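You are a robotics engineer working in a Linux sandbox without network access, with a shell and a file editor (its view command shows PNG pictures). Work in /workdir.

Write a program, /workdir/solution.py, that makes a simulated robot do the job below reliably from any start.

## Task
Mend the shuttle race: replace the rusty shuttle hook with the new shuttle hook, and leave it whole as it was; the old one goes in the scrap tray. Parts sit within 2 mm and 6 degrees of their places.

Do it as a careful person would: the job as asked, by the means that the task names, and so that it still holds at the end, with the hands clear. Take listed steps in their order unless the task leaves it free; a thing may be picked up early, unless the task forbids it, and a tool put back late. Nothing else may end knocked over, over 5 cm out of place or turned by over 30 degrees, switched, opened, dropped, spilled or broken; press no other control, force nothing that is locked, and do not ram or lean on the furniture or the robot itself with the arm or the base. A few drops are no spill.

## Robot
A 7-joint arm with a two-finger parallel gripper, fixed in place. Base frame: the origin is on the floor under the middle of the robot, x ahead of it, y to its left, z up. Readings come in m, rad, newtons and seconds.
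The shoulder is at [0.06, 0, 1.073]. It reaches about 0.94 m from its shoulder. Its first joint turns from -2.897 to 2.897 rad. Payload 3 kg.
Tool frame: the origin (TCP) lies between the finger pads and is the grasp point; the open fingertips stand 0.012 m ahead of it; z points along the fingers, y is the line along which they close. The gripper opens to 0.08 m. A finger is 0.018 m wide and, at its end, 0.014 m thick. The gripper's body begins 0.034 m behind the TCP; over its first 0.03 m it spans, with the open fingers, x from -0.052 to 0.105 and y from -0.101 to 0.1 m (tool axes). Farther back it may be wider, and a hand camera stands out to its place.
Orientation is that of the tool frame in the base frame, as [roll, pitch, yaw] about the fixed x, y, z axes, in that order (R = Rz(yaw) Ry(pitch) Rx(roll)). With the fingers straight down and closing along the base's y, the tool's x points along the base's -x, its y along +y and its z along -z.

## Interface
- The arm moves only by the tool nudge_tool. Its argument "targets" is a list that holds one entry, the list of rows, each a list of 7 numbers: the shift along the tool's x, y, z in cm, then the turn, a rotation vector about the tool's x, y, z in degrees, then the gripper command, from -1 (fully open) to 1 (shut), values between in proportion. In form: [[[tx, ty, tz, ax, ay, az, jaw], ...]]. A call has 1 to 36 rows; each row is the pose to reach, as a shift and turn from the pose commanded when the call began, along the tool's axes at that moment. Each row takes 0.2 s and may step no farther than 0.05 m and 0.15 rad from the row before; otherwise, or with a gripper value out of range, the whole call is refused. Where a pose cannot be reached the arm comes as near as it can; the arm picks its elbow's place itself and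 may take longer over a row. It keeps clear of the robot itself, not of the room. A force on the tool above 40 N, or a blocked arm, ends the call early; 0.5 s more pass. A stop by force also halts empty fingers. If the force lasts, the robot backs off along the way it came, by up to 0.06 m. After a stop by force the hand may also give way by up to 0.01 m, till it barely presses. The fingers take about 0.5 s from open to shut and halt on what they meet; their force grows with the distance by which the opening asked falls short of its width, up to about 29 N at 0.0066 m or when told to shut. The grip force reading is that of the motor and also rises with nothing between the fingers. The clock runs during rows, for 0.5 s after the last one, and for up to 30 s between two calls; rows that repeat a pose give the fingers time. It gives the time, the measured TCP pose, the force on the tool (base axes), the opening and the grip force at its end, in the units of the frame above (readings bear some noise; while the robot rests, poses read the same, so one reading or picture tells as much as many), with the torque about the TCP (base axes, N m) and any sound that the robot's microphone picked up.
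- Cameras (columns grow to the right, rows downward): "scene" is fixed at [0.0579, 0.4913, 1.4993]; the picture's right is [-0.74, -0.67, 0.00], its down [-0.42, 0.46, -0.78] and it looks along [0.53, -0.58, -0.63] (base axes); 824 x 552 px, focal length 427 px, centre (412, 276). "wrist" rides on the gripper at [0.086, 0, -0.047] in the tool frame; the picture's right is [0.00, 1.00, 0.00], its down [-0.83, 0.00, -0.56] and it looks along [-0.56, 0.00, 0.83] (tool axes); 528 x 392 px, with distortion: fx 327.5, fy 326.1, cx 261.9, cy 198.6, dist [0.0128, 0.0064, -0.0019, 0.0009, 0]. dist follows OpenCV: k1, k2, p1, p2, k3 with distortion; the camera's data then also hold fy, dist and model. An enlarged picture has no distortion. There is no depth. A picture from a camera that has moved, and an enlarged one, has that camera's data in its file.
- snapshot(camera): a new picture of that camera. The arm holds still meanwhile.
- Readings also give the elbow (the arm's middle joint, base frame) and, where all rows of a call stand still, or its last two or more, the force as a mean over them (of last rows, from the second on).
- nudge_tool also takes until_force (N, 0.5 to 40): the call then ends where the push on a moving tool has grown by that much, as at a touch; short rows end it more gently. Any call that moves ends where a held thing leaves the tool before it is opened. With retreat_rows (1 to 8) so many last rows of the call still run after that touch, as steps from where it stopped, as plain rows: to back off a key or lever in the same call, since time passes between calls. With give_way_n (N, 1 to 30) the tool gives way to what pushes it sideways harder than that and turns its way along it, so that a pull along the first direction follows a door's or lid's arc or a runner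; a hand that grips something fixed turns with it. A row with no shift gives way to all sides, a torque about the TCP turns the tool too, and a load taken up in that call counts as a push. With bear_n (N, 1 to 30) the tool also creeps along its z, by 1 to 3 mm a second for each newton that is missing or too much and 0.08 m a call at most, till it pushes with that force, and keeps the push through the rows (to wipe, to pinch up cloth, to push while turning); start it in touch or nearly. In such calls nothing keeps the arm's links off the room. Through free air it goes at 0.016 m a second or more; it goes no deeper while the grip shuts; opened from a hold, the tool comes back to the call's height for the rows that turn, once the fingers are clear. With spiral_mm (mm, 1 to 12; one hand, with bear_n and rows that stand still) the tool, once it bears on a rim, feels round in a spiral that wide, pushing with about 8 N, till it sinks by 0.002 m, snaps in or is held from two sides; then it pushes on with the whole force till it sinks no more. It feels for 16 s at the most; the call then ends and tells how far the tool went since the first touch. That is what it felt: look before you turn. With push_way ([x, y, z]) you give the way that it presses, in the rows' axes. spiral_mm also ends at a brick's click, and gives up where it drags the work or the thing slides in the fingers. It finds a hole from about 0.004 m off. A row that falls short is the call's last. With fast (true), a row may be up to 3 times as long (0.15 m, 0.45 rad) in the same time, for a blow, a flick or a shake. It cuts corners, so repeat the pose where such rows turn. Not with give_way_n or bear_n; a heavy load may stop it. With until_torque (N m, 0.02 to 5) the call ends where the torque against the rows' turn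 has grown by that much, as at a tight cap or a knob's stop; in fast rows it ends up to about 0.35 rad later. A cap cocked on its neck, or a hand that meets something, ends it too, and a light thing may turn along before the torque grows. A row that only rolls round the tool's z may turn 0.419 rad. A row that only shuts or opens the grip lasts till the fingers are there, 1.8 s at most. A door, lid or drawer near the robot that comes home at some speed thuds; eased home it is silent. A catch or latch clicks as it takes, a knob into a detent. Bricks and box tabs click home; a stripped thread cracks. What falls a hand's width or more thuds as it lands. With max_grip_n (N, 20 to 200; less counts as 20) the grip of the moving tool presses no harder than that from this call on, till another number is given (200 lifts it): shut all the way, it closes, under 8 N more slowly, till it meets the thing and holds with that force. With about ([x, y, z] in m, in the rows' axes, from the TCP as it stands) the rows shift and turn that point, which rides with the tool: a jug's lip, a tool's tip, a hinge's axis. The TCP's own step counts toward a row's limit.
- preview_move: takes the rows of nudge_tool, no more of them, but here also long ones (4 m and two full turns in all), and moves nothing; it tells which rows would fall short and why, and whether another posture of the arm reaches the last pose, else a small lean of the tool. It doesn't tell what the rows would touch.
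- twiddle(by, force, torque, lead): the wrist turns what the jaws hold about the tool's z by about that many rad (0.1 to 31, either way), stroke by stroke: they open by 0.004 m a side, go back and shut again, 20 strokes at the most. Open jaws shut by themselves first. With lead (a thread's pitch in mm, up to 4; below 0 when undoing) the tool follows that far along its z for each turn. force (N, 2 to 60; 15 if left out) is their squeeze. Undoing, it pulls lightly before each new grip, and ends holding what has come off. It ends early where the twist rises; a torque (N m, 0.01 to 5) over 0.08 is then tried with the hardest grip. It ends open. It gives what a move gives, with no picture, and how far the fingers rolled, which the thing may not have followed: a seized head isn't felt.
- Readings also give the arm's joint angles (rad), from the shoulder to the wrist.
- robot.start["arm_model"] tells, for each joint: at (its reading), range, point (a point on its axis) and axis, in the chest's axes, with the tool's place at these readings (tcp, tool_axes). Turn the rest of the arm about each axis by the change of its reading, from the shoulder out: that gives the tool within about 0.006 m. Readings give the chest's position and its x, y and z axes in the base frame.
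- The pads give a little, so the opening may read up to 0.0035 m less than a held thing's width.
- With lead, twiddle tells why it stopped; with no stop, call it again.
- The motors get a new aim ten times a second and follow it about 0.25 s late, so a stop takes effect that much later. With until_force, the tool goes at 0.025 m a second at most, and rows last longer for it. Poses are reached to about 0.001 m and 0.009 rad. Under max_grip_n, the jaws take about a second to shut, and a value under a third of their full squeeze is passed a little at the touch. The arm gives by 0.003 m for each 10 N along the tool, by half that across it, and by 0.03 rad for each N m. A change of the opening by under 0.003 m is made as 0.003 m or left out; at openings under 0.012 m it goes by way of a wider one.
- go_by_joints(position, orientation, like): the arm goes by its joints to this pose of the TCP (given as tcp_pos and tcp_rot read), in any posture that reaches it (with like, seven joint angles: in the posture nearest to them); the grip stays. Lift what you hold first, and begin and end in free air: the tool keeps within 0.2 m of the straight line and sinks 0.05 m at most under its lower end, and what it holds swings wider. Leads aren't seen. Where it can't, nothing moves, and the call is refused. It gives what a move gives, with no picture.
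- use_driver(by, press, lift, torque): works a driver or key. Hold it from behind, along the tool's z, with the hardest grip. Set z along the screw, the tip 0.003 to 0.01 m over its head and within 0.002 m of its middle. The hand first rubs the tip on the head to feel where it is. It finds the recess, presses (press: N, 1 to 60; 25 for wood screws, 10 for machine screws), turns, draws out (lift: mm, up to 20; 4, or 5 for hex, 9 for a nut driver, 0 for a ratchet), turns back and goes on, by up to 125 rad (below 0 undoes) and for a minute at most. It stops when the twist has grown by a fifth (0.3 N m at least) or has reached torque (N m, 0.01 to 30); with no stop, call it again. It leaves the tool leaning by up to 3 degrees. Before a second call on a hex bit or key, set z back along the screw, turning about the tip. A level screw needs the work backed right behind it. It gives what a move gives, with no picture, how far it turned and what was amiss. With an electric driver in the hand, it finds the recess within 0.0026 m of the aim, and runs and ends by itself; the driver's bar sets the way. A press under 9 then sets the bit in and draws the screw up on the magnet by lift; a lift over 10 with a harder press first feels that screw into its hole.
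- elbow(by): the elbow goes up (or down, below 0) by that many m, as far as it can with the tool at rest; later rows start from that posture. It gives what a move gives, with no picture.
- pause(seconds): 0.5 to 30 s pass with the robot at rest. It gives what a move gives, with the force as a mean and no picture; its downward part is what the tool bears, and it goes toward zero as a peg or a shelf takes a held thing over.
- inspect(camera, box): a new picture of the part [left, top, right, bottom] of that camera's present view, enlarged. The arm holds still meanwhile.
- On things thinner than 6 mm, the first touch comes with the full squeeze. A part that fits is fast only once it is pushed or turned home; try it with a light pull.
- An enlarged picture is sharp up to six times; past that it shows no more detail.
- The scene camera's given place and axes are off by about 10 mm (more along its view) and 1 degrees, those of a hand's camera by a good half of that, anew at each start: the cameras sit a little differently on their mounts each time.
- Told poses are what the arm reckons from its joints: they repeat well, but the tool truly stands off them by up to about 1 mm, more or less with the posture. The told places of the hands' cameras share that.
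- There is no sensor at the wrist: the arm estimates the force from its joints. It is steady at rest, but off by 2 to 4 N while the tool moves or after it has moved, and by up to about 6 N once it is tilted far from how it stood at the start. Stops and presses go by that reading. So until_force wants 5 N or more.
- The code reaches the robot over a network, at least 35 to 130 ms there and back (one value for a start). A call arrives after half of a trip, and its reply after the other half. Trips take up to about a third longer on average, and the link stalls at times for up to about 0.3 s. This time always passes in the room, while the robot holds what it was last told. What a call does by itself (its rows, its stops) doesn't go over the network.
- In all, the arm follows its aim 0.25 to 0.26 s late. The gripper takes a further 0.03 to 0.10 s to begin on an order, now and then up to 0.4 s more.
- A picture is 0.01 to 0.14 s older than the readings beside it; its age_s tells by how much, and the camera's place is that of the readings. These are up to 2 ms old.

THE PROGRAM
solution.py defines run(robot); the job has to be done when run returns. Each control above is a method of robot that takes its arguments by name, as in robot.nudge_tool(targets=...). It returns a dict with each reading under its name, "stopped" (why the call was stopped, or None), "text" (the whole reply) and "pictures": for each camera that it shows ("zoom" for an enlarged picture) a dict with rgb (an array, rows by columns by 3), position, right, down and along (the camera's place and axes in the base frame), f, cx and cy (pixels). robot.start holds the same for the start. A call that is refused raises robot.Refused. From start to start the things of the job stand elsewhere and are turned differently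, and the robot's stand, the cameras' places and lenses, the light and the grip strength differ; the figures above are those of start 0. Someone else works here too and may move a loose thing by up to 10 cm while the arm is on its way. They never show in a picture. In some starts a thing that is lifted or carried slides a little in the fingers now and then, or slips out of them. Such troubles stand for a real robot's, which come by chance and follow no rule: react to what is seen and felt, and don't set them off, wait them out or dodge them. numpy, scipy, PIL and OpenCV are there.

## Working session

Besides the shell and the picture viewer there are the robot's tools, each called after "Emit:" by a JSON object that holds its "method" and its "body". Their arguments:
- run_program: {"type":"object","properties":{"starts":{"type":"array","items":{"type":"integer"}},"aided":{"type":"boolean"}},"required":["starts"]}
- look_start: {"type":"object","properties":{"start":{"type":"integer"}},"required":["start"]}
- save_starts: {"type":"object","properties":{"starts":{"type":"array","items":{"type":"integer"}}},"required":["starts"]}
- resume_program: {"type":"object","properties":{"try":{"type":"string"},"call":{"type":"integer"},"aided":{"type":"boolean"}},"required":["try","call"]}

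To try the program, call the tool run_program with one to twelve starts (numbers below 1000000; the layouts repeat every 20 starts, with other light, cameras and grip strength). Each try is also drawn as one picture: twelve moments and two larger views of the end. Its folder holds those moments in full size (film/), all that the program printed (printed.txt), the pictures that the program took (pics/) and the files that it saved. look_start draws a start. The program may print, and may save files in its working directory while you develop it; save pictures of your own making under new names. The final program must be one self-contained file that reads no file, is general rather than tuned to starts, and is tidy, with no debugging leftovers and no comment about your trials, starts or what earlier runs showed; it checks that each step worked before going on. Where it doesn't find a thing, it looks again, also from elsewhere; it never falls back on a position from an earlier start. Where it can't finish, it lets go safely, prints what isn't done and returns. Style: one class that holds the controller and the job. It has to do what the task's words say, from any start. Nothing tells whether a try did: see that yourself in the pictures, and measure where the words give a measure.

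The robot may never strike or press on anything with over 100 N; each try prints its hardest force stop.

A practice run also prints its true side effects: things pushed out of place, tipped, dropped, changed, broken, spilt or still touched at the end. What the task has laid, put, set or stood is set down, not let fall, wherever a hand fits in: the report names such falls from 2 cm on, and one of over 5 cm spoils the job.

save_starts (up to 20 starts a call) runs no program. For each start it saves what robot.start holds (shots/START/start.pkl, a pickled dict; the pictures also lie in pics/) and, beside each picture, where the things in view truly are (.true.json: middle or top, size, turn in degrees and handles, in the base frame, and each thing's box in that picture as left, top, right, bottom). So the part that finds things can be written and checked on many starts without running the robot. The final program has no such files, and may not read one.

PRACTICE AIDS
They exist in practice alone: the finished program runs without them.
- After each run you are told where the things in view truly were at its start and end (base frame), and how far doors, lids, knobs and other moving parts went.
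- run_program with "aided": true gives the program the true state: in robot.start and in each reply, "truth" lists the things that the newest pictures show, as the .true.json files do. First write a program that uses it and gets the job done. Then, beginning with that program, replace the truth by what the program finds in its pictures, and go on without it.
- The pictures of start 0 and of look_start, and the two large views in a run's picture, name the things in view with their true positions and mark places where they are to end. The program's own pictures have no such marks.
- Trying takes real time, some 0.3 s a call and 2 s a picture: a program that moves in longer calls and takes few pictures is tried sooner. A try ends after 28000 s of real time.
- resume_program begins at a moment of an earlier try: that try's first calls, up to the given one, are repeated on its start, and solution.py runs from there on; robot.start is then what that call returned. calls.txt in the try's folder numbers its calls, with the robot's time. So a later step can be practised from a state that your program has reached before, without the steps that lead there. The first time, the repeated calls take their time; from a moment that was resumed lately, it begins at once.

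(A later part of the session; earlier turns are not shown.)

```bash
cd /workdir; ls; wc -l src/*.py dev/*.py; cat dev/mk.sh; cat src/a_head.py src/b_shapes.py
```

```text
dev
pics
runs
shots
solution.py
src
start0
    66 src/a_head.py
    63 src/b_shapes.py
   163 src/c_vision.py
    33 src/d_map.py
   232 src/e_arm.py
   264 src/f_find.py
   218 src/g_job.py
    13 dev/c1.py
     9 dev/c2.py
    21 dev/e1.py
    29 dev/e10.py
    31 dev/e11.py
    12 dev/e12.py
    33 dev/e13.py
    25 dev/e2.py
    39 dev/e3.py
    27 dev/e4.py
    17 dev/e5.py
    14 dev/e6.py
    20 dev/e7.py
    26 dev/e8.py
    15 dev/e9.py
     6 dev/ed.py
    24 dev/ex.py
    14 dev/g1.py
    22 dev/g2.py
    11 dev/g3.py
    10 dev/g4.py
    15 dev/g5.py
    14 dev/g6.py
    26 dev/g7.py
    11 dev/g8.py
    35 dev/g9.py
    62 dev/geo.py
    65 dev/lib0.py
    11 dev/mont.py
    17 dev/ov.py
    13 dev/res.py
    19 dev/show.py
    17 dev/sum.py
    32 dev/t1.py
    41 dev/t2.py
    43 dev/t3.py
    19 dev/t4.py
    11 dev/t5.py
     8 dev/t6.py
    10 dev/t7.py
    76 dev/tail.py
    30 dev/vt.py
  2032 total
#!/bin/bash
cd /workdir; cat src/*.py > solution.py; for f in "$@"; do cat dev/$f.py >> solution.py; done; python3 -c "import runpy; runpy.run_path('solution.py')" && wc -l solution.py
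"""Mend the shuttle race: strip it, scrap the rusty hook, fit the new one and rebuild it.

Lengths are in mm and angles in degrees. A pose is a 4 x 4 matrix. A part's own frame has
its origin on the part's axis, at its underside. An outline is an array of edge points,
each row a position and the direction of the edge there.
"""
from types import SimpleNamespace

import cv2
import numpy as np
from numpy.linalg import inv, norm
from scipy.spatial.transform import Rotation


def moved(start, change):
    """A pose shifted by change[:3] and turned about its origin by the vector change[3:]."""
    result = start.copy()
    result[:3, 3] += change[:3]
    result[:3, :3] = cv2.Rodrigues(np.radians(np.array(change[3:], float)))[0] @ start[:3, :3]
    return result


def level(x, y, z, yaw=0.0):
    return moved(np.eye(4), [x, y, z, 0, 0, yaw])


def yaw_of(pose):
    return np.degrees(np.arctan2(pose[1, 0], pose[0, 0]))


def tilt_of(pose):
    return np.degrees(np.arccos(min(1.0, abs(pose[2, 2]))))


def wrap(angle):
    return (angle + 180) % 360 - 180


def carried(pose, points):
    return points[..., :3] @ pose[:3, :3].T + pose[:3, 3]


def polar(radius, angle, z):
    return radius * np.cos(np.radians(angle)), radius * np.sin(np.radians(angle)), z


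def arc(radius, z, first=0, last=360, at=(0, 0), pitch=1.5):
    count = max(8, int(radius * np.radians(last - first) / pitch))
    t = np.radians(first + (last - first) * (np.arange(count) + 0.5) / count)
    return np.column_stack([at[0] + radius * np.cos(t), at[1] + radius * np.sin(t), z + 0 * t,
                            -np.sin(t), np.cos(t), 0 * t])


def line(a, b, pitch=1.0):
    span = np.subtract(b, a, dtype=float)
    count = max(2, int(norm(span) / pitch))
    t = (np.arange(count)[:, None] + 0.5) / count
    return np.hstack([a + t * span, np.tile(span / norm(span), (count, 1))])


def mirrored(*pieces):
    """Outline pieces together with their mirror images across x = 0."""
    half = np.vstack(pieces)
    return np.vstack([half, half * [-1, 1, 1, -1, 1, 1]])


PLATE = mirrored(line((54.7, -40, 23.5), (54.7, 40, 23.5), 4), line((28, 41.7, 23.5), (52, 41.7, 23.5), 4),
                 line((0, -41.7, 23.5), (52, -41.7, 23.5), 4))
BLOCK = np.vstack([PLATE, mirrored(
    line((44.3, -7, 26.6), (44.3, 7, 26.6)), line((33, 7.85, 26.6), (43, 7.85, 26.6)),
    line((33, -7.85, 26.6), (43, -7.85, 26.6)), arc(3.9, 28.3, at=(37, 0), pitch=1), arc(0.9, 55.3, at=(7, 33.4)))])
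CUP = arc(21.7, 41)
RING = np.vstack([arc(28, 10, pitch=3), arc(28.8, 9, pitch=3), arc(17.35, 10)])
BOBBIN = np.vstack([arc(10.2, 12, pitch=1), arc(2.9, 12, pitch=0.7)])
CASE = np.vstack([arc(11.2, 15.1, 112, 428), arc(12.25, 14, 112, 428), mirrored(
    line((3.95, 11.5, 14.7), (2.85, 35, 14.7)), line((0, 37.2, 14.7), (1.5, 37.2, 14.7)),
    line((9, -2, 15.9), (9, 2, 15.9)), line((0, 2.6, 15.9), (8, 2.6, 15.9)), line((0, -2.6, 15.9), (8, -2.6, 15.9)))])
HOOK = np.vstack([arc(20.8, 5, -10, 183), arc(16.55, 5, -10, 171, pitch=3), arc(12.35, 2.8, 142, 348, pitch=1),
                  line(polar(16.55, -12, 5), polar(20.8, -12, 5), 0.5),
                  line(polar(16.55, 172, 5), polar(20.9, 193, 5), 0.7),
                  line(polar(12.35, -6.4, 2.8), polar(16.5, -11.6, 2.8), 0.7),
                  line(polar(12.35, 134, 2.8), polar(16.5, 139, 2.8), 0.7), arc(1.1, 15)])
TRAY = mirrored(line((42.5, -30, 19), (42.5, 30, 19), 3), line((0, 37.5, 19), (35, 37.5, 19), 3),
                line((0, -37.5, 19), (35, -37.5, 19), 3), line((39.5, -30, 19), (39.5, 30, 19), 3),
                line((0, 34.5, 19), (35, 34.5, 19), 3), line((0, -34.5, 19), (35, -34.5, 19), 3))

MOUNT = np.eye(4)
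MOUNT[:3, :3] = Rotation.from_euler('xyz', [-34.2, 0, 90], degrees=True).as_matrix()
MOUNT[:3, 3] = 85.6, -0.2, -47.3
PAD = np.vstack([line((9.4, -4.4, 0), (9.4, 7.6, 0), 0.5), line((2, -6, 0), (7, -6, 0)),
                 line((2, 9.35, 0), (12, 9.35, 0))])
PAD_FACE = np.array([[0, 0, 1, 9], [1, 0, 0, 0], [0, 1, 0, 0], [0, 0, 0, 1.0]])


FINGERS_DOWN = np.diag([1.0, -1, -1, 1])
SHOULDER = np.array([60, 0, 1073.0])
HAND_BOXES = np.array([[[-22, -101, -60], [22, 101, -34]], [[-32, -102, -110], [32, 102, -55]],
                       [[-52, -17, -110], [-22, 17, -37]], [[22, -16, -100], [105, 16, -34]],
                       [[-60, -60, -260], [60, 60, -110]]], float)
BENCH_HEIGHT = 780.0
CARRY_HEIGHT = 62.0
TRAY_FLOOR = 4.0
PLATE_TOP = 24.0

# seat: height in the race; rim: height at which the part lands when it misses the seat;
# grip: height of the TCP on the part; width and gape: finger opening on it and before taking it;
# turns: hand headings, from the part's -y, that meet a flat and miss the horn; foot: its lower edge;
# press: for a snap fit, the finger opening and the height on the part at which it is pushed home.
PARTS = {
    'bobbin case': SimpleNamespace(
        outline=CASE, foot=arc(12.25, 0), round=False, seat=38, rim=51, grip=19, width=23.8, gape=40,
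        press=(8, 15.9), turns=(12, -12, 36, -36, 168, -168, 144, -144)),
    'bobbin': SimpleNamespace(
        outline=BOBBIN, foot=arc(10.2, 0), round=True, seat=38, rim=51, grip=19, width=19.2, gape=36,
        press=None, turns=range(-162, 180, 36)),
    'race ring': SimpleNamespace(
        outline=RING, foot=arc(28.8, 0, pitch=3), round=True, seat=34, rim=41, grip=13.5, width=56.8, gape=74,
        press=(38, 10), turns=range(-170, 180, 20)),
    'new hook': SimpleNamespace(
        outline=HOOK, foot=np.vstack([arc(12.35, 0, 150, 340), arc(20.8, 0, -10, 183)]), round=False, seat=36,
        rim=41, grip=19, width=3.6, gape=18, press=None, turns=range(-180, 180, 10)),
}
PARTS['rusty hook'] = PARTS['new hook']
THINGS = dict(PARTS, block=SimpleNamespace(outline=BLOCK, round=False),
              tray=SimpleNamespace(outline=TRAY, round=False))
STEPS = [('bobbin case', 'mat'), ('bobbin', 'mat'), ('race ring', 'mat'), ('rusty hook', 'tray'),
         ('new hook', 'race'), ('race ring', 'race'), ('bobbin', 'race'), ('bobbin case', 'race')]
```

```bash
cd /workdir; cat src/c_vision.py src/d_map.py
```

```text
class ShuttleRace:
    """The controller and the job. A step that goes wrong raises RuntimeError and is tried again."""

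    def __init__(self, robot):
        self.robot = robot
        self.lens = inv(MOUNT)
        self.table = BENCH_HEIGHT
        self.at = {}
        self.seated = ['rusty hook', 'race ring', 'bobbin', 'bobbin case']
        self.held, self.grip = None, None
        self.mat, self.free, self.tall = None, None, np.zeros((0, 3))
        self.jaw, self.snapped = -1.0, False
        self.read(robot.start)

    # Pictures

    @staticmethod
    def view_of(picture, opening=80.0):
        camera = np.eye(4)
        axes = np.column_stack([picture['right'], picture['down'], picture['along']])
        camera[:3, :3] = Rotation.from_matrix(axes).as_matrix()
        camera[:3, 3] = 1000 * np.asarray(picture['position'])
        return SimpleNamespace(
            image=cv2.GaussianBlur(picture['rgb'].astype('f4'), (0, 0), 0.9), f=picture['f'],
            centre=np.array([picture['cx'], picture['cy']]) - 0.5, tool=camera @ inv(MOUNT), opening=opening)

    def to_camera(self, view, pose):
        return self.lens @ inv(view.tool) @ pose

    @staticmethod
    def pixels(view, to_camera, points):
        seen = carried(to_camera, points)
        return view.centre + view.f * seen[..., :2] / np.maximum(seen[..., 2:], 1.0)

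    @staticmethod
    def sample(view, pixels):
        return cv2.remap(view.image, pixels.astype('f4'), None, cv2.INTER_LINEAR,
                         borderMode=cv2.BORDER_REPLICATE)

    @staticmethod
    def inside(view, pixels, margin=3):
        return ((pixels > margin) & (pixels < np.array(view.image.shape[1::-1]) - 1 - margin)).all(-1)

    @staticmethod
    def finger_boxes(opening):
        half = opening / 2
        right = np.array([[[-9, half, -10], [9, half + 14, 9]], [[-7, half, 9], [7, half + 13, 12]],
                          [[-11, half, -40], [11, half + 26, -8]]])
        left = right.copy()
        left[:, :, 1] = -right[:, ::-1, 1]
        return np.vstack([right, left])

    def unhidden(self, view, pose, points, screens=()):
        """Which points show in the view, with neither a finger nor a screen (a box in tool axes) before them."""
        eye = inv(self.lens)[:3, 3]
        rays = carried(inv(view.tool) @ pose, points) - eye + 1e-6
        free = self.inside(view, self.pixels(view, self.to_camera(view, pose), points))
        for low, high in [*self.finger_boxes(view.opening), *screens]:
            a, b = (low - 0.5 - eye) / rays, (high + 0.5 - eye) / rays
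            free &= np.minimum(a, b).max(-1) > np.minimum(np.maximum(a, b).min(-1), 1.0)
        return free

    def edges(self, view, to_camera, outline, reach):
        """The picture's edges next to an outline, within reach mm: places, normals and weights."""
        at = self.pixels(view, to_camera, outline)
        along = self.pixels(view, to_camera, outline[:, :3] + 0.1 * outline[:, 3:]) - at
        along /= norm(along, axis=1, keepdims=True) + 1e-9
        normal = along[:, ::-1] * [-1, 1]
        span = max(2.0, reach * view.f / carried(to_camera, outline)[:, 2].mean())
        steps = np.arange(-np.ceil(span) - 1.5, np.ceil(span) + 1.6, 0.5)
        across = at[:, None] + normal[:, None] * steps[:, None]
        profile = sum(self.sample(view, across + k * along[:, None]) for k in (-1.5, 0, 1.5)) / 3
        slope = norm(profile[:, 2:] - profile[:, :-2], axis=-1)
        before, here, after, steps = slope[:, :-2], slope[:, 1:-1], slope[:, 2:], steps[2:-2]
        merit = (here >= before) * (here >= after) * here / (here + 10) * np.exp(-(steps / span) ** 2)
        best = np.arange(len(at)), merit.argmax(1)
        bend = np.minimum(before[best] - 2 * here[best] + after[best], -1e-6)
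        offset = steps[best[1]] + np.clip(0.25 * (before[best] - after[best]) / bend, -0.5, 0.5)
        weight = (merit[best] > 0) * self.inside(view, at) * here[best] ** 2 / (here[best] ** 2 + 16)
        return at + normal * offset[:, None], normal, weight, span

    def align(self, sights, spread, reaches):
        """Fit changes, of about the given spread, that lay outlines on the edges in their pictures.

        sights(change) lists (view, to_camera, outline). Gives the change and each sight's share of matched edge.
        """
        spread = np.array(spread, float)
        change = np.zeros(len(spread))
        for reach in reaches:
            found = [self.edges(*sight, reach) for sight in sights(change)]
            weight = np.concatenate([edge[2] for edge in found])
            width = np.concatenate([np.full(len(edge[2]), max(0.6, edge[3] / 4)) for edge in found])

            def misfit(trial):
                return np.concatenate([((self.pixels(*sight) - edge[0]) * edge[1]).sum(1)
                                       for sight, edge in zip(sights(trial), found)])

            error = misfit(change)
            slope = np.column_stack([(misfit(change + 0.01 * unit) - error) / 0.01 for unit in np.eye(len(change))])
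            step = 0 * change
            for _ in range(6):
                trust = weight / (1 + ((error + slope @ step) / width) ** 2) / width ** 2 / 4
                step = np.linalg.solve(slope.T * trust @ slope + np.diag(spread ** -2),
                                       -slope.T @ (trust * error) - change / spread ** 2)
            change = change + step
        matched = weight * np.exp(-(misfit(change) / 1.2) ** 2)
        ends = np.cumsum([len(edge[2]) for edge in found])[:-1]
        return change, [part.mean() for part in np.split(matched, ends)]

    def flat(self, view, pose, half, cell):
        """The view laid out on the x-y plane of a pose, and where it really shows that plane."""
        axis = np.arange(-half, half + cell / 2, cell)
        points = np.stack([*np.meshgrid(axis, axis), np.zeros((len(axis), len(axis)))], -1)
        pixels = self.pixels(view, self.to_camera(view, pose), points)
        return self.sample(view, pixels), self.inside(view, pixels), points

    def scan(self, view, outline, about, radius, yaws, count=3):
        """The poses in the plane of about, within radius of it, at which an outline fits the view best."""
        height = np.median(outline[:, 2])
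        outline = outline[abs(outline[:, 2] - height) < 4]
        plane = about @ level(0, 0, height)
        cell = max(0.4, 0.8 * norm(self.to_camera(view, plane)[:3, 3]) / view.f, radius / 150)
        size = int(norm(outline[:, :2], axis=1).max() / cell) + 2
        image, shown, points = self.flat(view, plane, radius + size * cell, cell)
        gradient = cv2.Sobel(image, -1, 1, 0) + 1j * cv2.Sobel(image, -1, 0, 1)
        field = shown * (gradient ** 2).sum(-1) / ((abs(gradient) ** 2).sum(-1) + 30 ** 2)
        field = cv2.GaussianBlur(np.dstack([field.real, field.imag]).astype('f4'), (0, 0), 0.7)
        scores = []
        for yaw in yaws:
            turned = level(0, 0, 0, yaw)
            column, row = np.rint(carried(turned, outline)[:, :2] / cell).astype(int).T + size
            double = 2 * np.arctan2(*carried(turned, outline[:, 3:])[:, 1::-1].T)
            template = np.zeros((2 * size + 1, 2 * size + 1, 2), 'f4')
            np.add.at(template, (row, column), -np.column_stack([np.cos(double), np.sin(double)]) / len(row))
            scores.append(cv2.matchTemplate(field, template, cv2.TM_CCORR))
        best, which = np.max(scores, 0), np.argmax(scores, 0)
        points = points[size:-size, size:-size]
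        poses = []
        for _ in range(count):
            peak = np.unravel_index(best.argmax(), best.shape)
            poses.append(about @ level(*points[peak], yaws[which[peak]]))
            best[norm(points - points[peak], axis=-1) < max(2.0, radius / 20)] = -1
        return poses

    def refine(self, view, outline, pose, spread, reaches=(1.5, 0.8, 0.5, 0.3, 0.3), screens=(), axes=np.eye(4)):
        """A pose fitted to one view, and its share of matched edge. The spread counts along axes."""
        shown = self.unhidden(view, pose, outline, screens)
        if shown.mean() < 0.2:
            return pose, 0.0
        start, to_camera = inv(axes) @ pose, self.to_camera(view, axes)
        change, (match,) = self.align(lambda d: [(view, to_camera @ moved(start, d), outline[shown])], spread, reaches)
        return axes @ moved(start, change), match

    @staticmethod
    def best_fit(fit, starts):
        """The best result of fit(start), over the starts and over small steps from the best of them."""
        best = max(map(fit, starts), key=lambda result: result[1])
        nearby = [fit(best[0] @ level(*polar(0.9, angle, 0))) for angle in range(0, 360, 90)]
        return max([best, *nearby], key=lambda result: result[1])

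    @staticmethod
    def pad_outline(opening):
        return mirrored(PAD + [opening / 2, 0, 0, 0, 0, 0])

    def tall_things(self, views, table):
        """Points of whatever stands more than 30 mm over the table, by stereo between the views."""
        first = views[0]
        rows, columns = np.indices(first.image.shape[:2])
        to_base = inv(self.to_camera(first, np.eye(4)))
        pixels = np.dstack([columns, rows])
        rays = np.dstack([(pixels - first.centre) / first.f, np.ones(rows.shape)]) @ to_base[:3, :3].T
        eye = to_base[:3, 3]
        details = [SimpleNamespace(image=view.image - cv2.GaussianBlur(view.image, (0, 0), 4)) for view in views]
        heights = np.array([-1e5, -1000, 0, 300, 500, 600, 660, 700, *(table + np.arange(-50, 200, 6.0))])
        costs = []
        for z in heights:
            points = eye + rays * ((z - eye[2]) / np.minimum(rays[..., 2:], -0.05))
            cost = 0
            for view, detail in zip(views[1:], details[1:]):
                there = self.pixels(view, self.to_camera(view, np.eye(4)), points)
                gap = abs(self.sample(detail, there) - details[0].image).mean(-1)
                cost = cost + cv2.blur(np.where(self.inside(view, there), gap, 4).astype('f4'), (7, 7))
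            costs.append(cost / (len(views) - 1))
        costs = np.array(costs)
        z, best, low = heights[costs.argmin(0)], costs.min(0), costs[heights < table + 20].min(0)
        sure = (z > table + 30) & (low > 2.2 * best + 1)
        sure &= abs(z - cv2.medianBlur(z.astype('f4'), 5)) < 7
        sure = cv2.morphologyEx(sure.astype('u1'), cv2.MORPH_OPEN, np.ones((3, 3), 'u1')) > 0
        points = (eye + rays * ((z - eye[2]) / np.minimum(rays[..., 2], -0.05))[..., None])[sure]
        cells, counts = np.unique(np.rint(points / 6), axis=0, return_counts=True)
        return 6 * cells[counts >= 4]

    @staticmethod
    def is_green(colours):
        hue, saturation, value = np.moveaxis(cv2.cvtColor(colours / np.float32(255), cv2.COLOR_RGB2HSV), -1, 0)
        return (hue > 104) & (hue < 184) & (saturation > 0.2) & (value < 0.6)
```

```bash
cd /workdir; cat src/e_arm.py
```

```text
    # Arm

    def read(self, reply):
        self.tool = np.eye(4)
        self.tool[:3, :3] = Rotation.from_euler('xyz', reply['tcp_rot']).as_matrix()
        self.tool[:3, 3] = 1000 * np.asarray(reply['tcp_pos'])
        self.opening = 1000 * reply['gripper_width']
        self.force = np.asarray(reply['force'])
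        heard = str(reply.get('heard'))
        if 'snap' in heard or 'pop' in heard:
            self.snapped = heard.rfind('snap') > heard.rfind('pop')

    def nudge(self, changes, **limits):
        """Run rows, each a pose in the tool's present axes. Tells whether they ran to their end."""
        rows = [[*(change[:3, 3] / 10).tolist(),
                 *Rotation.from_matrix(change[:3, :3]).as_rotvec(degrees=True).tolist(), self.jaw]
                for change in changes]
        reply = self.robot.nudge_tool(targets=[rows], **limits)
        self.read(reply)
        if self.held and self.opening < PARTS[self.held].width / 2:
            name, self.held = self.held, None
            self.at[name] = self.tool @ self.grip
            raise RuntimeError(f'the {name} slipped out of the fingers')
        return not reply['stopped']

    def fingers(self, opening, **limits):
        self.jaw = 1 - opening / 40
        if abs(self.opening - opening) > 2:
            self.nudge([np.eye(4)] * 2, **limits)

    @staticmethod
    def bearing(pose):
        return np.degrees(np.arctan2(pose[1, 3] - SHOULDER[1], pose[0, 3] - SHOULDER[0]))

    def stance(self, pose):
        """A tool pose as place, heading and lean; the heading is counted within the last joint's range."""
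        lean = np.array([pose[1, 2], -pose[0, 2]])
        lean *= tilt_of(pose) / (norm(lean) + 1e-12)
        heading, bearing = yaw_of(moved(pose, [0, 0, 0, *-lean, 0])), self.bearing(pose)
        return np.array([*pose[:3, 3], bearing + 45 + (heading - bearing - 45) % 360, *lean])

    @staticmethod
    def pose_of(stance):
        return moved(level(*stance[:4]) @ FINGERS_DOWN, [0, 0, 0, *stance[4:], 0])

    def path(self, start, goal, step):
        a, b = self.stance(start), self.stance(goal)
        count = int(max(norm((b - a)[:3]) / step, norm((b - a)[3:]) / 6)) + 1
        return [self.pose_of(a + (b - a) * (k + 1) / count) for k in range(count)]

    def move(self, goal, step=25.0, feel=False):
        """A straight move; with feel it ends at the first touch. Tells whether it went all the way."""
        path = self.path(self.tool, goal, step)
        limits = {'until_force': 6.0} if feel else {}
        return all(self.nudge([inv(self.tool) @ pose for pose in path[k:k + 24]], **limits)
                   for k in range(0, len(path), 24))

    def rise(self, height, step, **limits):
        """Go straight up, or down, from the pose last commanded."""
        count = int(abs(height) / step) + 1
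        return self.nudge([level(*self.tool[2, :3] * height * (k + 1) / count) for k in range(count)], **limits)

    def lower(self, depth, step=1.5):
        """Go straight down till something is touched. Tells whether the whole depth was free."""
        return self.rise(-depth, step, until_force=6.0)

    @staticmethod
    def at_height(pose, z):
        return level(0, 0, z - pose[2, 3]) @ pose

    def over(self, pose):
        """The pose above a grasp from which it is looked at, and at which the hand travels."""
        return self.at_height(pose, max(pose[2, 3] + 45, self.table + 85))

    def travel(self, goal):
        """Rise, cross and come down to a goal; the hand turns over the mat's middle where that leaves more room."""
        clear = self.table + CARRY_HEIGHT + (self.tool[2, 3] - (self.tool @ self.grip)[2, 3] if self.held else 12)
        start, end = self.stance(self.tool), self.stance(goal)
        if norm((end - start)[:2]) < 4 and norm((end - start)[3:]) < 8:
            routes = [[end]]
        else:
            low = max(clear, min(start[2], end[2]))
            leave, arrive = start.copy(), end.copy()
            leave[2], arrive[2] = max(start[2], low), max(end[2], low)
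            routes = [[leave, arrive, end]]
            for share in (0.3, 0.6, 1.0):
                for near in (leave, arrive):
                    hub = near[:2] + share * (self.mat[:2, 3] - near[:2])
                    routes.append([leave, [*hub, *leave[2:]], [*hub, *arrive[2:]], arrive, end])
        plans = []
        for route in routes:
            stops = [self.tool] + [self.pose_of(np.array(stance)) for stance in route]
            legs = [(b, min(self.clearance(pose, self.tall, self.opening) for pose in self.path(a, b, 15)))
                    for a, b in zip(stops, stops[1:]) if not np.allclose(a, b, atol=1e-3)]
            plans.append((sum(max(0, 15 - room) ** 2 + 4 for _, room in legs), legs))
        for stop, room in min(plans, key=lambda plan: plan[0])[1]:
            if not self.move(stop, 20 if self.held else 30, feel=room < 12):
                raise RuntimeError('the hand met something on its way')

    def look(self, pose=None, half=50.0):
        """A picture from the hand, enlarged to half mm round a pose. It also gives the tool's exact place."""
        size = np.array([528, 392])
        box = np.array([0, 0, *size])
        if pose is not None:
            lens = self.robot.start['pictures']['wrist']
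            x, y, z = self.to_camera(self, pose)[:3, 3]
            z = max(z, 30.0)
            extent = np.minimum(size * half * lens['f'] / z / size[1], size / 2)
            centre = np.clip([lens['cx'] + lens['f'] * x / z, lens['cy'] + lens['f'] * y / z], extent, size - extent)
            box = np.rint([*centre - extent, *centre + extent])
        reply = self.robot.inspect(camera='wrist', box=[int(side) for side in box])
        view = self.view_of(reply['pictures']['zoom'], self.opening)
        self.tool = view.tool
        return view

    # Room and reach

    def reach_margin(self, pose):
        """How far a tool pose lies within the reach of the arm and the range of its last joint."""
        wrist = pose[:3, 3] - 210.4 * pose[:3, 2] - SHOULDER
        along = wrist @ pose[:3, 2]
        stretch = np.hypot(along, norm(wrist - along * pose[:3, 2]) - 88)
        heading = self.stance(pose)[3] - self.bearing(pose)
        return min(719.4 - stretch, heading - 66, 384 - tilt_of(pose) * 0.7 - heading)

    def clearance(self, pose, points, opening=80.0, cap=15.0):
        """The least distance from the hand at a pose to the points, up to cap; below 0 where they meet."""
        points = carried(inv(pose), points)
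        points = points[(abs(points[:, :2]) < 105 + cap).all(1) & (points[:, 2] < 12 + cap)]
        if not len(points):
            return cap
        boxes = np.vstack([HAND_BOXES, self.finger_boxes(opening)])
        outside = np.maximum(boxes[:, None, 0] - points, points - boxes[:, None, 1])
        return min(cap, (norm(np.maximum(outside, 0), axis=-1) + np.minimum(outside.max(-1), 0)).min())

    def obstacles(self, name, on_race=False):
        """Points on all that stands about, but for the named part and, for work on the race, what is seated."""
        plate = np.array([(x, y, PLATE_TOP) for x in np.linspace(-55, 55, 12) for y in np.linspace(-42.5, 42.5, 10)])
        posts = mirrored(line((7, 33.4, 24), (7, 33.4, 57), 3))
        points = [self.tall] + [carried(self.at['block'], piece) for piece in (plate, posts, BLOCK[::3])]
        if not on_race:
            points.append(carried(self.at['block'], arc(25.5, 41, pitch=5)))
        for other, pose in self.at.items():
            if other not in (name, 'block') and not (on_race and other in self.seated):
                points.append(carried(pose, THINGS[other].outline[::2]))
        return np.vstack(points)

    def seat(self, name):
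        """Where a part belongs in the race: the bobbin goes on the hook's stud and the case over the bobbin."""
        pose = self.at['block'] @ level(0, 0, PARTS[name].seat)
        base = {'bobbin': 'new hook', 'bobbin case': 'bobbin'}.get(name)
        if base in self.seated:
            pose[:2, 3] = self.at[base][:2, 3]
        return pose

    def fitness(self, pose, name, points):
        """How well the hand fits at a pose: 0 with room all round, below -10 where it touches or can't reach."""
        return (min(self.clearance(pose, points, PARTS[name].gape), 10) - 10
                + 5 * min(self.reach_margin(pose) - 3, self.reach_margin(self.over(pose)) - 1, 0))

    def plan_grasp(self, name, place):
        """The tool pose that best takes a part and, if it is bound for the race, also sets it in."""
        part, pose = PARTS[name], self.at[name]
        here, there = self.obstacles(name, self.above_race(name)), self.obstacles(name, True)
        options = []
        for turn in part.turns:
            grip = level(0, 0, part.grip, turn - 90) @ FINGERS_DOWN
            fit = self.fitness(pose @ grip, name, here)
            merit = fit - abs(self.stance(pose @ grip)[3] - self.stance(self.tool)[3]) / 150
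            if place == 'race' or name in self.seated:
                merit += max(self.fitness(self.seat(name) @ grip, name, there), -12) / 1.5 - abs(turn) / 50
            options.append((merit, fit, pose @ grip))
        if max(self.reach_margin(option[2]) for option in options) < 2:
            return self.plan_stretch(name, here)
        return max(options, key=lambda option: option[0])[2]

    def plan_stretch(self, name, points):
        """A grasp with the fingers leaning outward, for a part beyond the upright hand's reach."""
        part, pose = PARTS[name], self.at[name]
        points = points[norm(points[:, :2] - pose[:2, 3], axis=1) < 190]
        bearing, options = self.bearing(pose), []
        for lean in range(6, 47, 2):
            for side in range(-40, 11, 5):
                for short in (0, 3, 6):
                    tool = level(*pose[:3, 3], bearing + side) @ level(-short, 0, part.grip + lean / 14)
                    tool = tool @ moved(FINGERS_DOWN, [0, 0, 0, 0, -lean, 0])
                    if self.reach_margin(tool) > 2:
                        room = self.clearance(tool, points, part.gape, cap=6)
                        options.append((room - lean / 8 - short / 3 - abs(side) / 20, tool))
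        if not options:
            raise RuntimeError(f'the {name} lies out of reach')
        return max(options, key=lambda option: option[0])[1]

    def plan_parking(self, name, free):
        """A pose on free mat for the held part, near the race and turned much as it will be set in."""
        part, points = PARTS[name], self.obstacles(name)
        middle = len(free) // 2

        def cells(places):
            column, row = np.clip(np.rint(carried(inv(self.mat), places)[..., :2] / 2).astype(int) + middle,
                                  0, 2 * middle).T
            return row.T, column.T

        for other, pose in self.at.items():
            if other != name:
                shape = np.column_stack(cells(carried(pose, THINGS[other].outline))[::-1])
                cv2.fillConvexPoly(free, cv2.convexHull(shape.astype('i4')), 0)
        room = 2 * cv2.distanceTransform(free, cv2.DIST_L2, 5)
        rows, columns = np.nonzero(room[::4, ::4] > 14)
        spots = carried(self.mat, np.column_stack([8 * columns - 2 * middle, 8 * rows - 2 * middle, 0 * rows]))
        spots[:, 2] = self.table
        cost = norm(spots[:, :2] - self.at['block'][:2, 3], axis=1) / 40
        cost += np.maximum(norm(spots - SHOULDER, axis=1) - 830, 0) / 5
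        if 'new hook' not in (name, *self.seated):
            cost += np.maximum(120 - norm(spots - self.at['new hook'][:3, 3], axis=1), 0) / 15
        options = []
        for turn in range(-180, 180, 15):
            turned = level(0, 0, 0, yaw_of(self.at['block']) + turn)
            margin = room[cells(spots[:, None] + carried(turned, part.outline[::3]))].min(1)
            merit = np.minimum(margin, 16) - 16 - cost - abs(turn) / 25
            options += [(merit[k], level(*spots[k]) @ turned) for k in np.nonzero(margin > 5)[0]]
        best, choice = -np.inf, None
        for merit, pose in sorted(options, key=lambda option: -option[0]):
            if merit <= best:
                break
            fit = self.fitness(pose @ inv(self.grip), name, points)
            if fit > -9 and merit + fit > best:
                best, choice = merit + fit, pose
        if choice is None:
            raise RuntimeError(f'there is no room on the mat for the {name}')
        return choice
```

```bash
cd /workdir; cat src/f_find.py
```

```text
    # Finding things

    def colour_fits(self, view, name, pose):
        """Whether a thing at this pose has its colour: a blue ring, a red tray, a brown or a bright hook."""
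        patch = {'race ring': arc(23, 10), 'tray': TRAY, 'new hook': arc(8, 2.8), 'rusty hook': arc(8, 2.8)}.get(name)
        if patch is None:
            return True
        pixels = self.pixels(view, self.to_camera(view, pose), patch[self.unhidden(view, pose, patch)])
        if not len(pixels):
            return True
        red, green, blue = np.median(self.sample(view, pixels[None])[0], axis=0) + 5
        rusty = red > 1.25 * green
        return {'race ring': blue > 1.25 * red, 'tray': red > 1.4 * green, 'new hook': not rusty}.get(name, rusty)

    def with_foot(self, view, name, pose):
        """A part's outline together with the stretch of its lower edge that faces the camera."""
        foot = PARTS[name].foot
        eye = (inv(self.to_camera(view, pose))[:3, 3] - foot[:, :3])[:, :2]
        facing = (eye * foot[:, :2]).sum(1) > 0.4 * norm(eye, axis=1) * norm(foot[:, :2], axis=1)
        return np.vstack([PARTS[name].outline, foot[facing]])

    def spot(self, view, name, about, radius, swing=180):
        """The best level pose of a thing within radius and swing of about, and its share of matched edge."""
        thing = THINGS[name]
        outline = thing.outline
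        if name == 'block' and 'race ring' not in self.seated:
            outline = np.vstack([BLOCK, CUP])
        loose = name in PARTS and about[2, 3] < self.table + PLATE_TOP + 2
        step = 170 / norm(outline[:, :2], axis=1).max() * (0.5 if radius < 40 else 1)
        yaws = [0] if thing.round else step * np.arange(-int(swing / step), int(swing / step) + 1)
        reaches = (1.5, 0.8, 0.5, 0.3, 0.3) if radius < 40 else (3, 2, 1, 0.5)
        spread = [3, 3, 0.2, 0.05, 0.05, 0.01 if thing.round else 5]

        def fit(start):
            pose, match = self.refine(view, self.with_foot(view, name, start) if loose else outline, start,
                                      spread, reaches, self.screens())
            return pose, match * self.colour_fits(view, name, pose)

        return self.best_fit(fit, self.scan(view, thing.outline, about, radius, yaws))

    def screens(self):
        """The box, in tool axes, that the held part hides."""
        if not self.held:
            return []
        part = PARTS[self.held]
        points = carried(self.grip, np.vstack([part.outline, part.foot]))
        return [(points.min(0), points.max(0))]

    def set_block(self, pose):
        for name in self.seated:
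            self.at[name] = pose @ inv(self.at['block']) @ self.at[name]
        self.at['block'] = pose

    def upright(self, pose, height):
        return level(*pose[:2, 3], self.table + height, yaw_of(pose))

    def measure_block(self, view):
        pose, match = self.spot(view, 'block', self.upright(self.at['block'], 0), 20, 15)
        if match < 0.45:
            raise RuntimeError('the race block is not where it was')
        self.set_block(pose)

    def above_race(self, name):
        offset = (inv(self.at['block']) @ self.at[name])[:3, 3]
        return norm(offset[:2]) < 15 and offset[2] > PLATE_TOP

    def place_of(self, name):
        """Where a part was last seen to rest: 'race', 'tray' or 'mat', else None."""
        pose = self.at[name]
        offset = inv(self.at['block'] @ level(0, 0, PARTS[name].seat)) @ pose
        square = PARTS[name].round or abs(yaw_of(offset)) < 3.5
        if norm(offset[:2, 3]) < 1.5 and abs(offset[2, 3]) < 1.9 and tilt_of(offset) < 2.5 and square:
            return 'race'
        if (abs((inv(self.at['tray']) @ pose)[:3, 3]) < (32, 27, 12)).all():
            return 'tray'
        return 'mat' if abs(pose[2, 3] - self.table) < 2.5 and tilt_of(pose) < 4 else None

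    def measure(self, name):
        """Look at a part from where the hand is and bring its pose up to date."""
        on_race = self.above_race(name)
        view = self.look(self.at['block'] @ level(0, 0, 38) if on_race else self.at[name], 42 if on_race else 45)
        if on_race:
            self.measure_block(view)
        pose, match = self.spot(view, name, self.at[name], 20)
        if match < 0.5:
            raise RuntimeError(f'the {name} is not where it was')
        self.at[name] = pose

    def measure_hold(self, view):
        """Bring the held part's pose in the hand up to date."""
        part, expected = PARTS[self.held], view.tool @ self.grip
        turn = 0.01 if part.round else 4
        pose, match = self.refine(view, part.outline, expected, [1, 0.4, 0.03, 0.03, 0.1, turn], axes=view.tool)
        if match < 0.55 or norm((pose - expected)[:3, 3]) > 1.2:
            outline = self.with_foot(view, self.held, expected)
            yaws = [0] if part.round else np.arange(-15, 16, 3)
            starts = self.scan(view, part.outline[self.unhidden(view, expected, part.outline)], expected, 5, yaws)
            pose, match = self.best_fit(
                lambda start: self.refine(view, outline, start, [2, 0.7, 2, 0.5, 4, turn], axes=view.tool),
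                [expected, *starts])
        if match < 0.35:
            raise RuntimeError(f'the {self.held} has shifted in the fingers')
        self.grip = inv(view.tool) @ pose

    # Getting to know the bench

    def mat_in(self, picture):
        """The middle of the green mat in a picture from any camera, or None."""
        axis = np.arange(-1000, 1000, 4.0)
        grid = np.stack([*np.meshgrid(axis, axis), np.full((len(axis), len(axis)), self.table)], -1)
        view = self.view_of(picture)
        to_camera = inv(view.tool @ MOUNT)
        pixels = self.pixels(view, to_camera, grid)
        green = self.is_green(self.sample(view, pixels)) & self.inside(view, pixels) & (norm(grid - SHOULDER, axis=-1) > 350)
        green = cv2.morphologyEx(green.astype('u1'), cv2.MORPH_OPEN, np.ones((4, 4), 'u1'))
        count, labels, stats, _ = cv2.connectedComponentsWithStats(green)
        if count < 2 or stats[1:, 4].max() * 16 < 15000:
            return None
        return cv2.minAreaRect(grid[labels == 1 + stats[1:, 4].argmax()][:, :2].astype('f4'))[0]

    def overlook(self, middle, ahead, aside=0.0):
        """A tool pose high on the near side of a point, with the camera looking outward over it."""
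        spot = level(*middle, self.table)
        return level(*middle, self.table + 312, self.bearing(spot)) @ level(ahead, aside, 0, 180) @ FINGERS_DOWN

    def find_mat(self):
        """Find the mat in the scene picture, or else by sweeping the hand's camera round."""
        if not self.move(self.at_height(self.tool, max(self.tool[2, 3], self.table + 312))):
            raise RuntimeError('the hand met something on its way')
        middle, bearing = self.mat_in(self.robot.start['pictures']['scene']), self.bearing(self.tool)
        for turn in (0, 35, 70, 105, -35, -70):
            if middle is None:
                self.move(self.overlook(SHOULDER[:2] + polar(650, bearing + turn, 0)[:2], -200))
                middle = (self.mat_in(self.robot.snapshot(camera='scene')['pictures']['scene'])
                          or self.mat_in(self.robot.inspect(camera='wrist', box=[0, 0, 528, 392])['pictures']['zoom']))
        if middle is None:
            raise RuntimeError('the mat was not found')
        self.mat = level(*middle, self.table)

    def overviews(self):
        views = []
        for ahead, aside in ((-95, 0), (-135, -30), (-135, 30), (-45, 0)):
            self.travel(self.overlook(self.mat[:2, 3], ahead, aside))
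            views.append(self.look())
        return views

    def best_spot(self, views, name, about, radius, swing=180):
        return max((self.spot(view, name, about, radius, swing) for view in views), key=lambda fit: fit[1])

    def find_fingers(self):
        """Place the camera on the hand by the look of the finger pads; gives the view that was used."""
        self.fingers(13)
        view = self.look(self.tool @ level(9, 0, 3), 26)
        outline, options = self.pad_outline(view.opening), []
        dark, bright = (mirrored(line((view.opening / 2 + y, 5, 0), (view.opening / 2 + y, 8, 0))) for y in (6, 11.5))
        for depth in range(-15, 16, 5):
            for pose in self.scan(view, outline, view.tool @ PAD_FACE @ level(0, 0, depth), 30, [0], 2):
                start = self.to_camera(view, pose)
                shift, (match,) = self.align(lambda d: [(view, moved(start, [*d, 0, 0, 0]), outline)],
                                             [5, 5, 5], (1.5, 1, 0.6, 0.4, 0.3))
                face = moved(start, [*shift, 0, 0, 0])
                pad, steel = (self.sample(view, self.pixels(view, face, strip)[None]).mean(-1) for strip in (dark, bright))
                options.append((match * (steel > 1.5 * (pad + 5)).all(), face))
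        match, face = max(options, key=lambda option: option[0])
        if match < 0.25:
            raise RuntimeError('the finger pads were not made out')
        self.lens = face @ inv(PAD_FACE)
        self.fingers(80)
        return view

    def calibrate(self, pad_views, race_views):
        """Fit the camera's mount and focal length, and the block's pose, to views of the pads and the whole race."""
        lens, block = self.lens, self.at['block']
        race = np.vstack([BLOCK] + [PARTS[name].outline + [0, 0, PARTS[name].seat, 0, 0, 0]
                                    for name in ('race ring', 'bobbin case')])
        shown = [race[self.unhidden(view, block, race)] for view in race_views]

        def changed(d):
            return (np.diag([1 + d[6] / 100, 1 + d[6] / 100, 1, 1]) @ moved(np.eye(4), d[:6]) @ lens,
                    moved(block, [*d[7:10], 0, 0, d[10]]))

        def sights(d):
            new_lens, new_block = changed(d)
            return ([(view, new_lens @ PAD_FACE, self.pad_outline(view.opening + d[11] * (view.opening < 70)))
                     for view in pad_views]
                    + [(view, new_lens @ inv(view.tool) @ new_block, outline) for view, outline in zip(race_views, shown)])

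        change, matches = self.align(sights, [3, 3, 3, 1, 1, 1, 0.7, 5, 5, 5, 2, 0.3], (4, 3, 2, 1.5, 1, 0.6, 0.4, 0.3, 0.3))
        if min(matches[len(pad_views):]) < 0.4:
            raise RuntimeError('the views of the race do not agree')
        self.lens, block = changed(change)
        self.set_block(block)
        self.table = block[2, 3]

    def find_race(self, views):
        """Find the whole race: the ring gives its place and the horn of the case its turn."""
        ring, match = max((self.best_spot(views[:1], 'race ring', self.upright(self.mat, 34 + rise), 220)
                           for rise in (0, -15, 15)), key=lambda fit: fit[1])
        case, _ = self.spot(views[0], 'bobbin case', ring @ level(0, 0, 4), 10)
        block, _ = self.spot(views[0], 'block', case @ level(0, 0, -38), 10, 8)
        if match < 0.5:
            raise RuntimeError('the race was not found')
        self.at = {'block': block, **{name: block @ level(0, 0, PARTS[name].seat) for name in self.seated}}

    def map_mat(self, views):
        """Chart the mat, and the tall things round it."""
        green = 0
        for view in views:
            image, shown, points = self.flat(view, self.upright(self.mat, 0), 260, 2)
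            green = green | (self.is_green(image) & shown)
        green = cv2.morphologyEx(green.astype('u1'), cv2.MORPH_OPEN, np.ones((5, 5), 'u1'))
        _, labels, stats, _ = cv2.connectedComponentsWithStats(green)
        sizes = stats[:, 4] * (np.arange(len(stats)) > 0)
        outline = cv2.convexHull(np.argwhere((sizes > sizes.max() / 5)[labels])[:, ::-1].astype('i4'))
        self.free = cv2.fillConvexPoly(np.zeros_like(green), outline, 1)
        tall = self.tall_things(views, self.table)
        cells = (carried(inv(self.mat), tall)[:, :2] + 260) / 2
        self.tall = tall[[cv2.pointPolygonTest(outline, cell.tolist(), False) < 0 for cell in cells]]

    def over_support(self, pose):
        return any((abs((inv(self.at[name]) @ pose)[:2, 3]) < THINGS[name].outline[:, :2].max(0)).all()
                   for name in ('tray', 'block'))

    def find_loose(self, views, name):
        """Search wide views for a thing that rests on the mat, in the tray or on the block."""
        about = self.at.get(name, self.mat)
        options = [self.best_spot(views, name, level(*self.mat[:2, 3], self.table, yaw_of(about)), 230,
                                  {'block': 85, 'tray': 90}.get(name, 180))]
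        if name in PARTS:
            if self.over_support(options[0][0]):
                options = []
            for support, height, radius in (('tray', TRAY_FLOOR, 40), ('block', PLATE_TOP, 55),
                                            ('block', PARTS[name].seat, 10), ('block', PARTS[name].rim, 15)):
                options.append(self.best_spot(
                    views, name, level(*self.at[support][:2, 3], self.table + height, yaw_of(about)), radius))
        pose, match = max(options, key=lambda fit: fit[1])
        if match < (0.45 if name == 'block' else 0.62):
            raise RuntimeError(f'the {name} was not found')
        if name == 'block':
            self.set_block(pose)
        else:
            self.at[name] = pose

    def prepare(self):
        """Find the bench and the things on it, and calibrate the hand's camera."""
        self.lens = inv(MOUNT)
        self.find_mat()
        self.travel(self.overlook(self.mat[:2, 3], -95))
        narrow = self.find_fingers()
        views = self.overviews()
        self.find_race(views)
        self.calibrate([narrow, views[0]], views)
        self.map_mat(views)
        for name in ('tray', 'new hook'):
            self.find_loose(views[:2], name)
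        above = self.over(self.plan_grasp('bobbin case', 'mat'))
        inward = np.subtract(polar(1, self.bearing(above) + 180, 0), 0)
        close = []
        for back, rise in ((90, 110), (45, 0), (0, 0)):
            self.travel(level(*inward * back + [0, 0, rise]) @ above)
            close.append(self.look(self.at['block'] @ level(0, 0, 38), 48))
        self.measure_block(close[-1])
        self.calibrate([narrow, views[0]], close)
```

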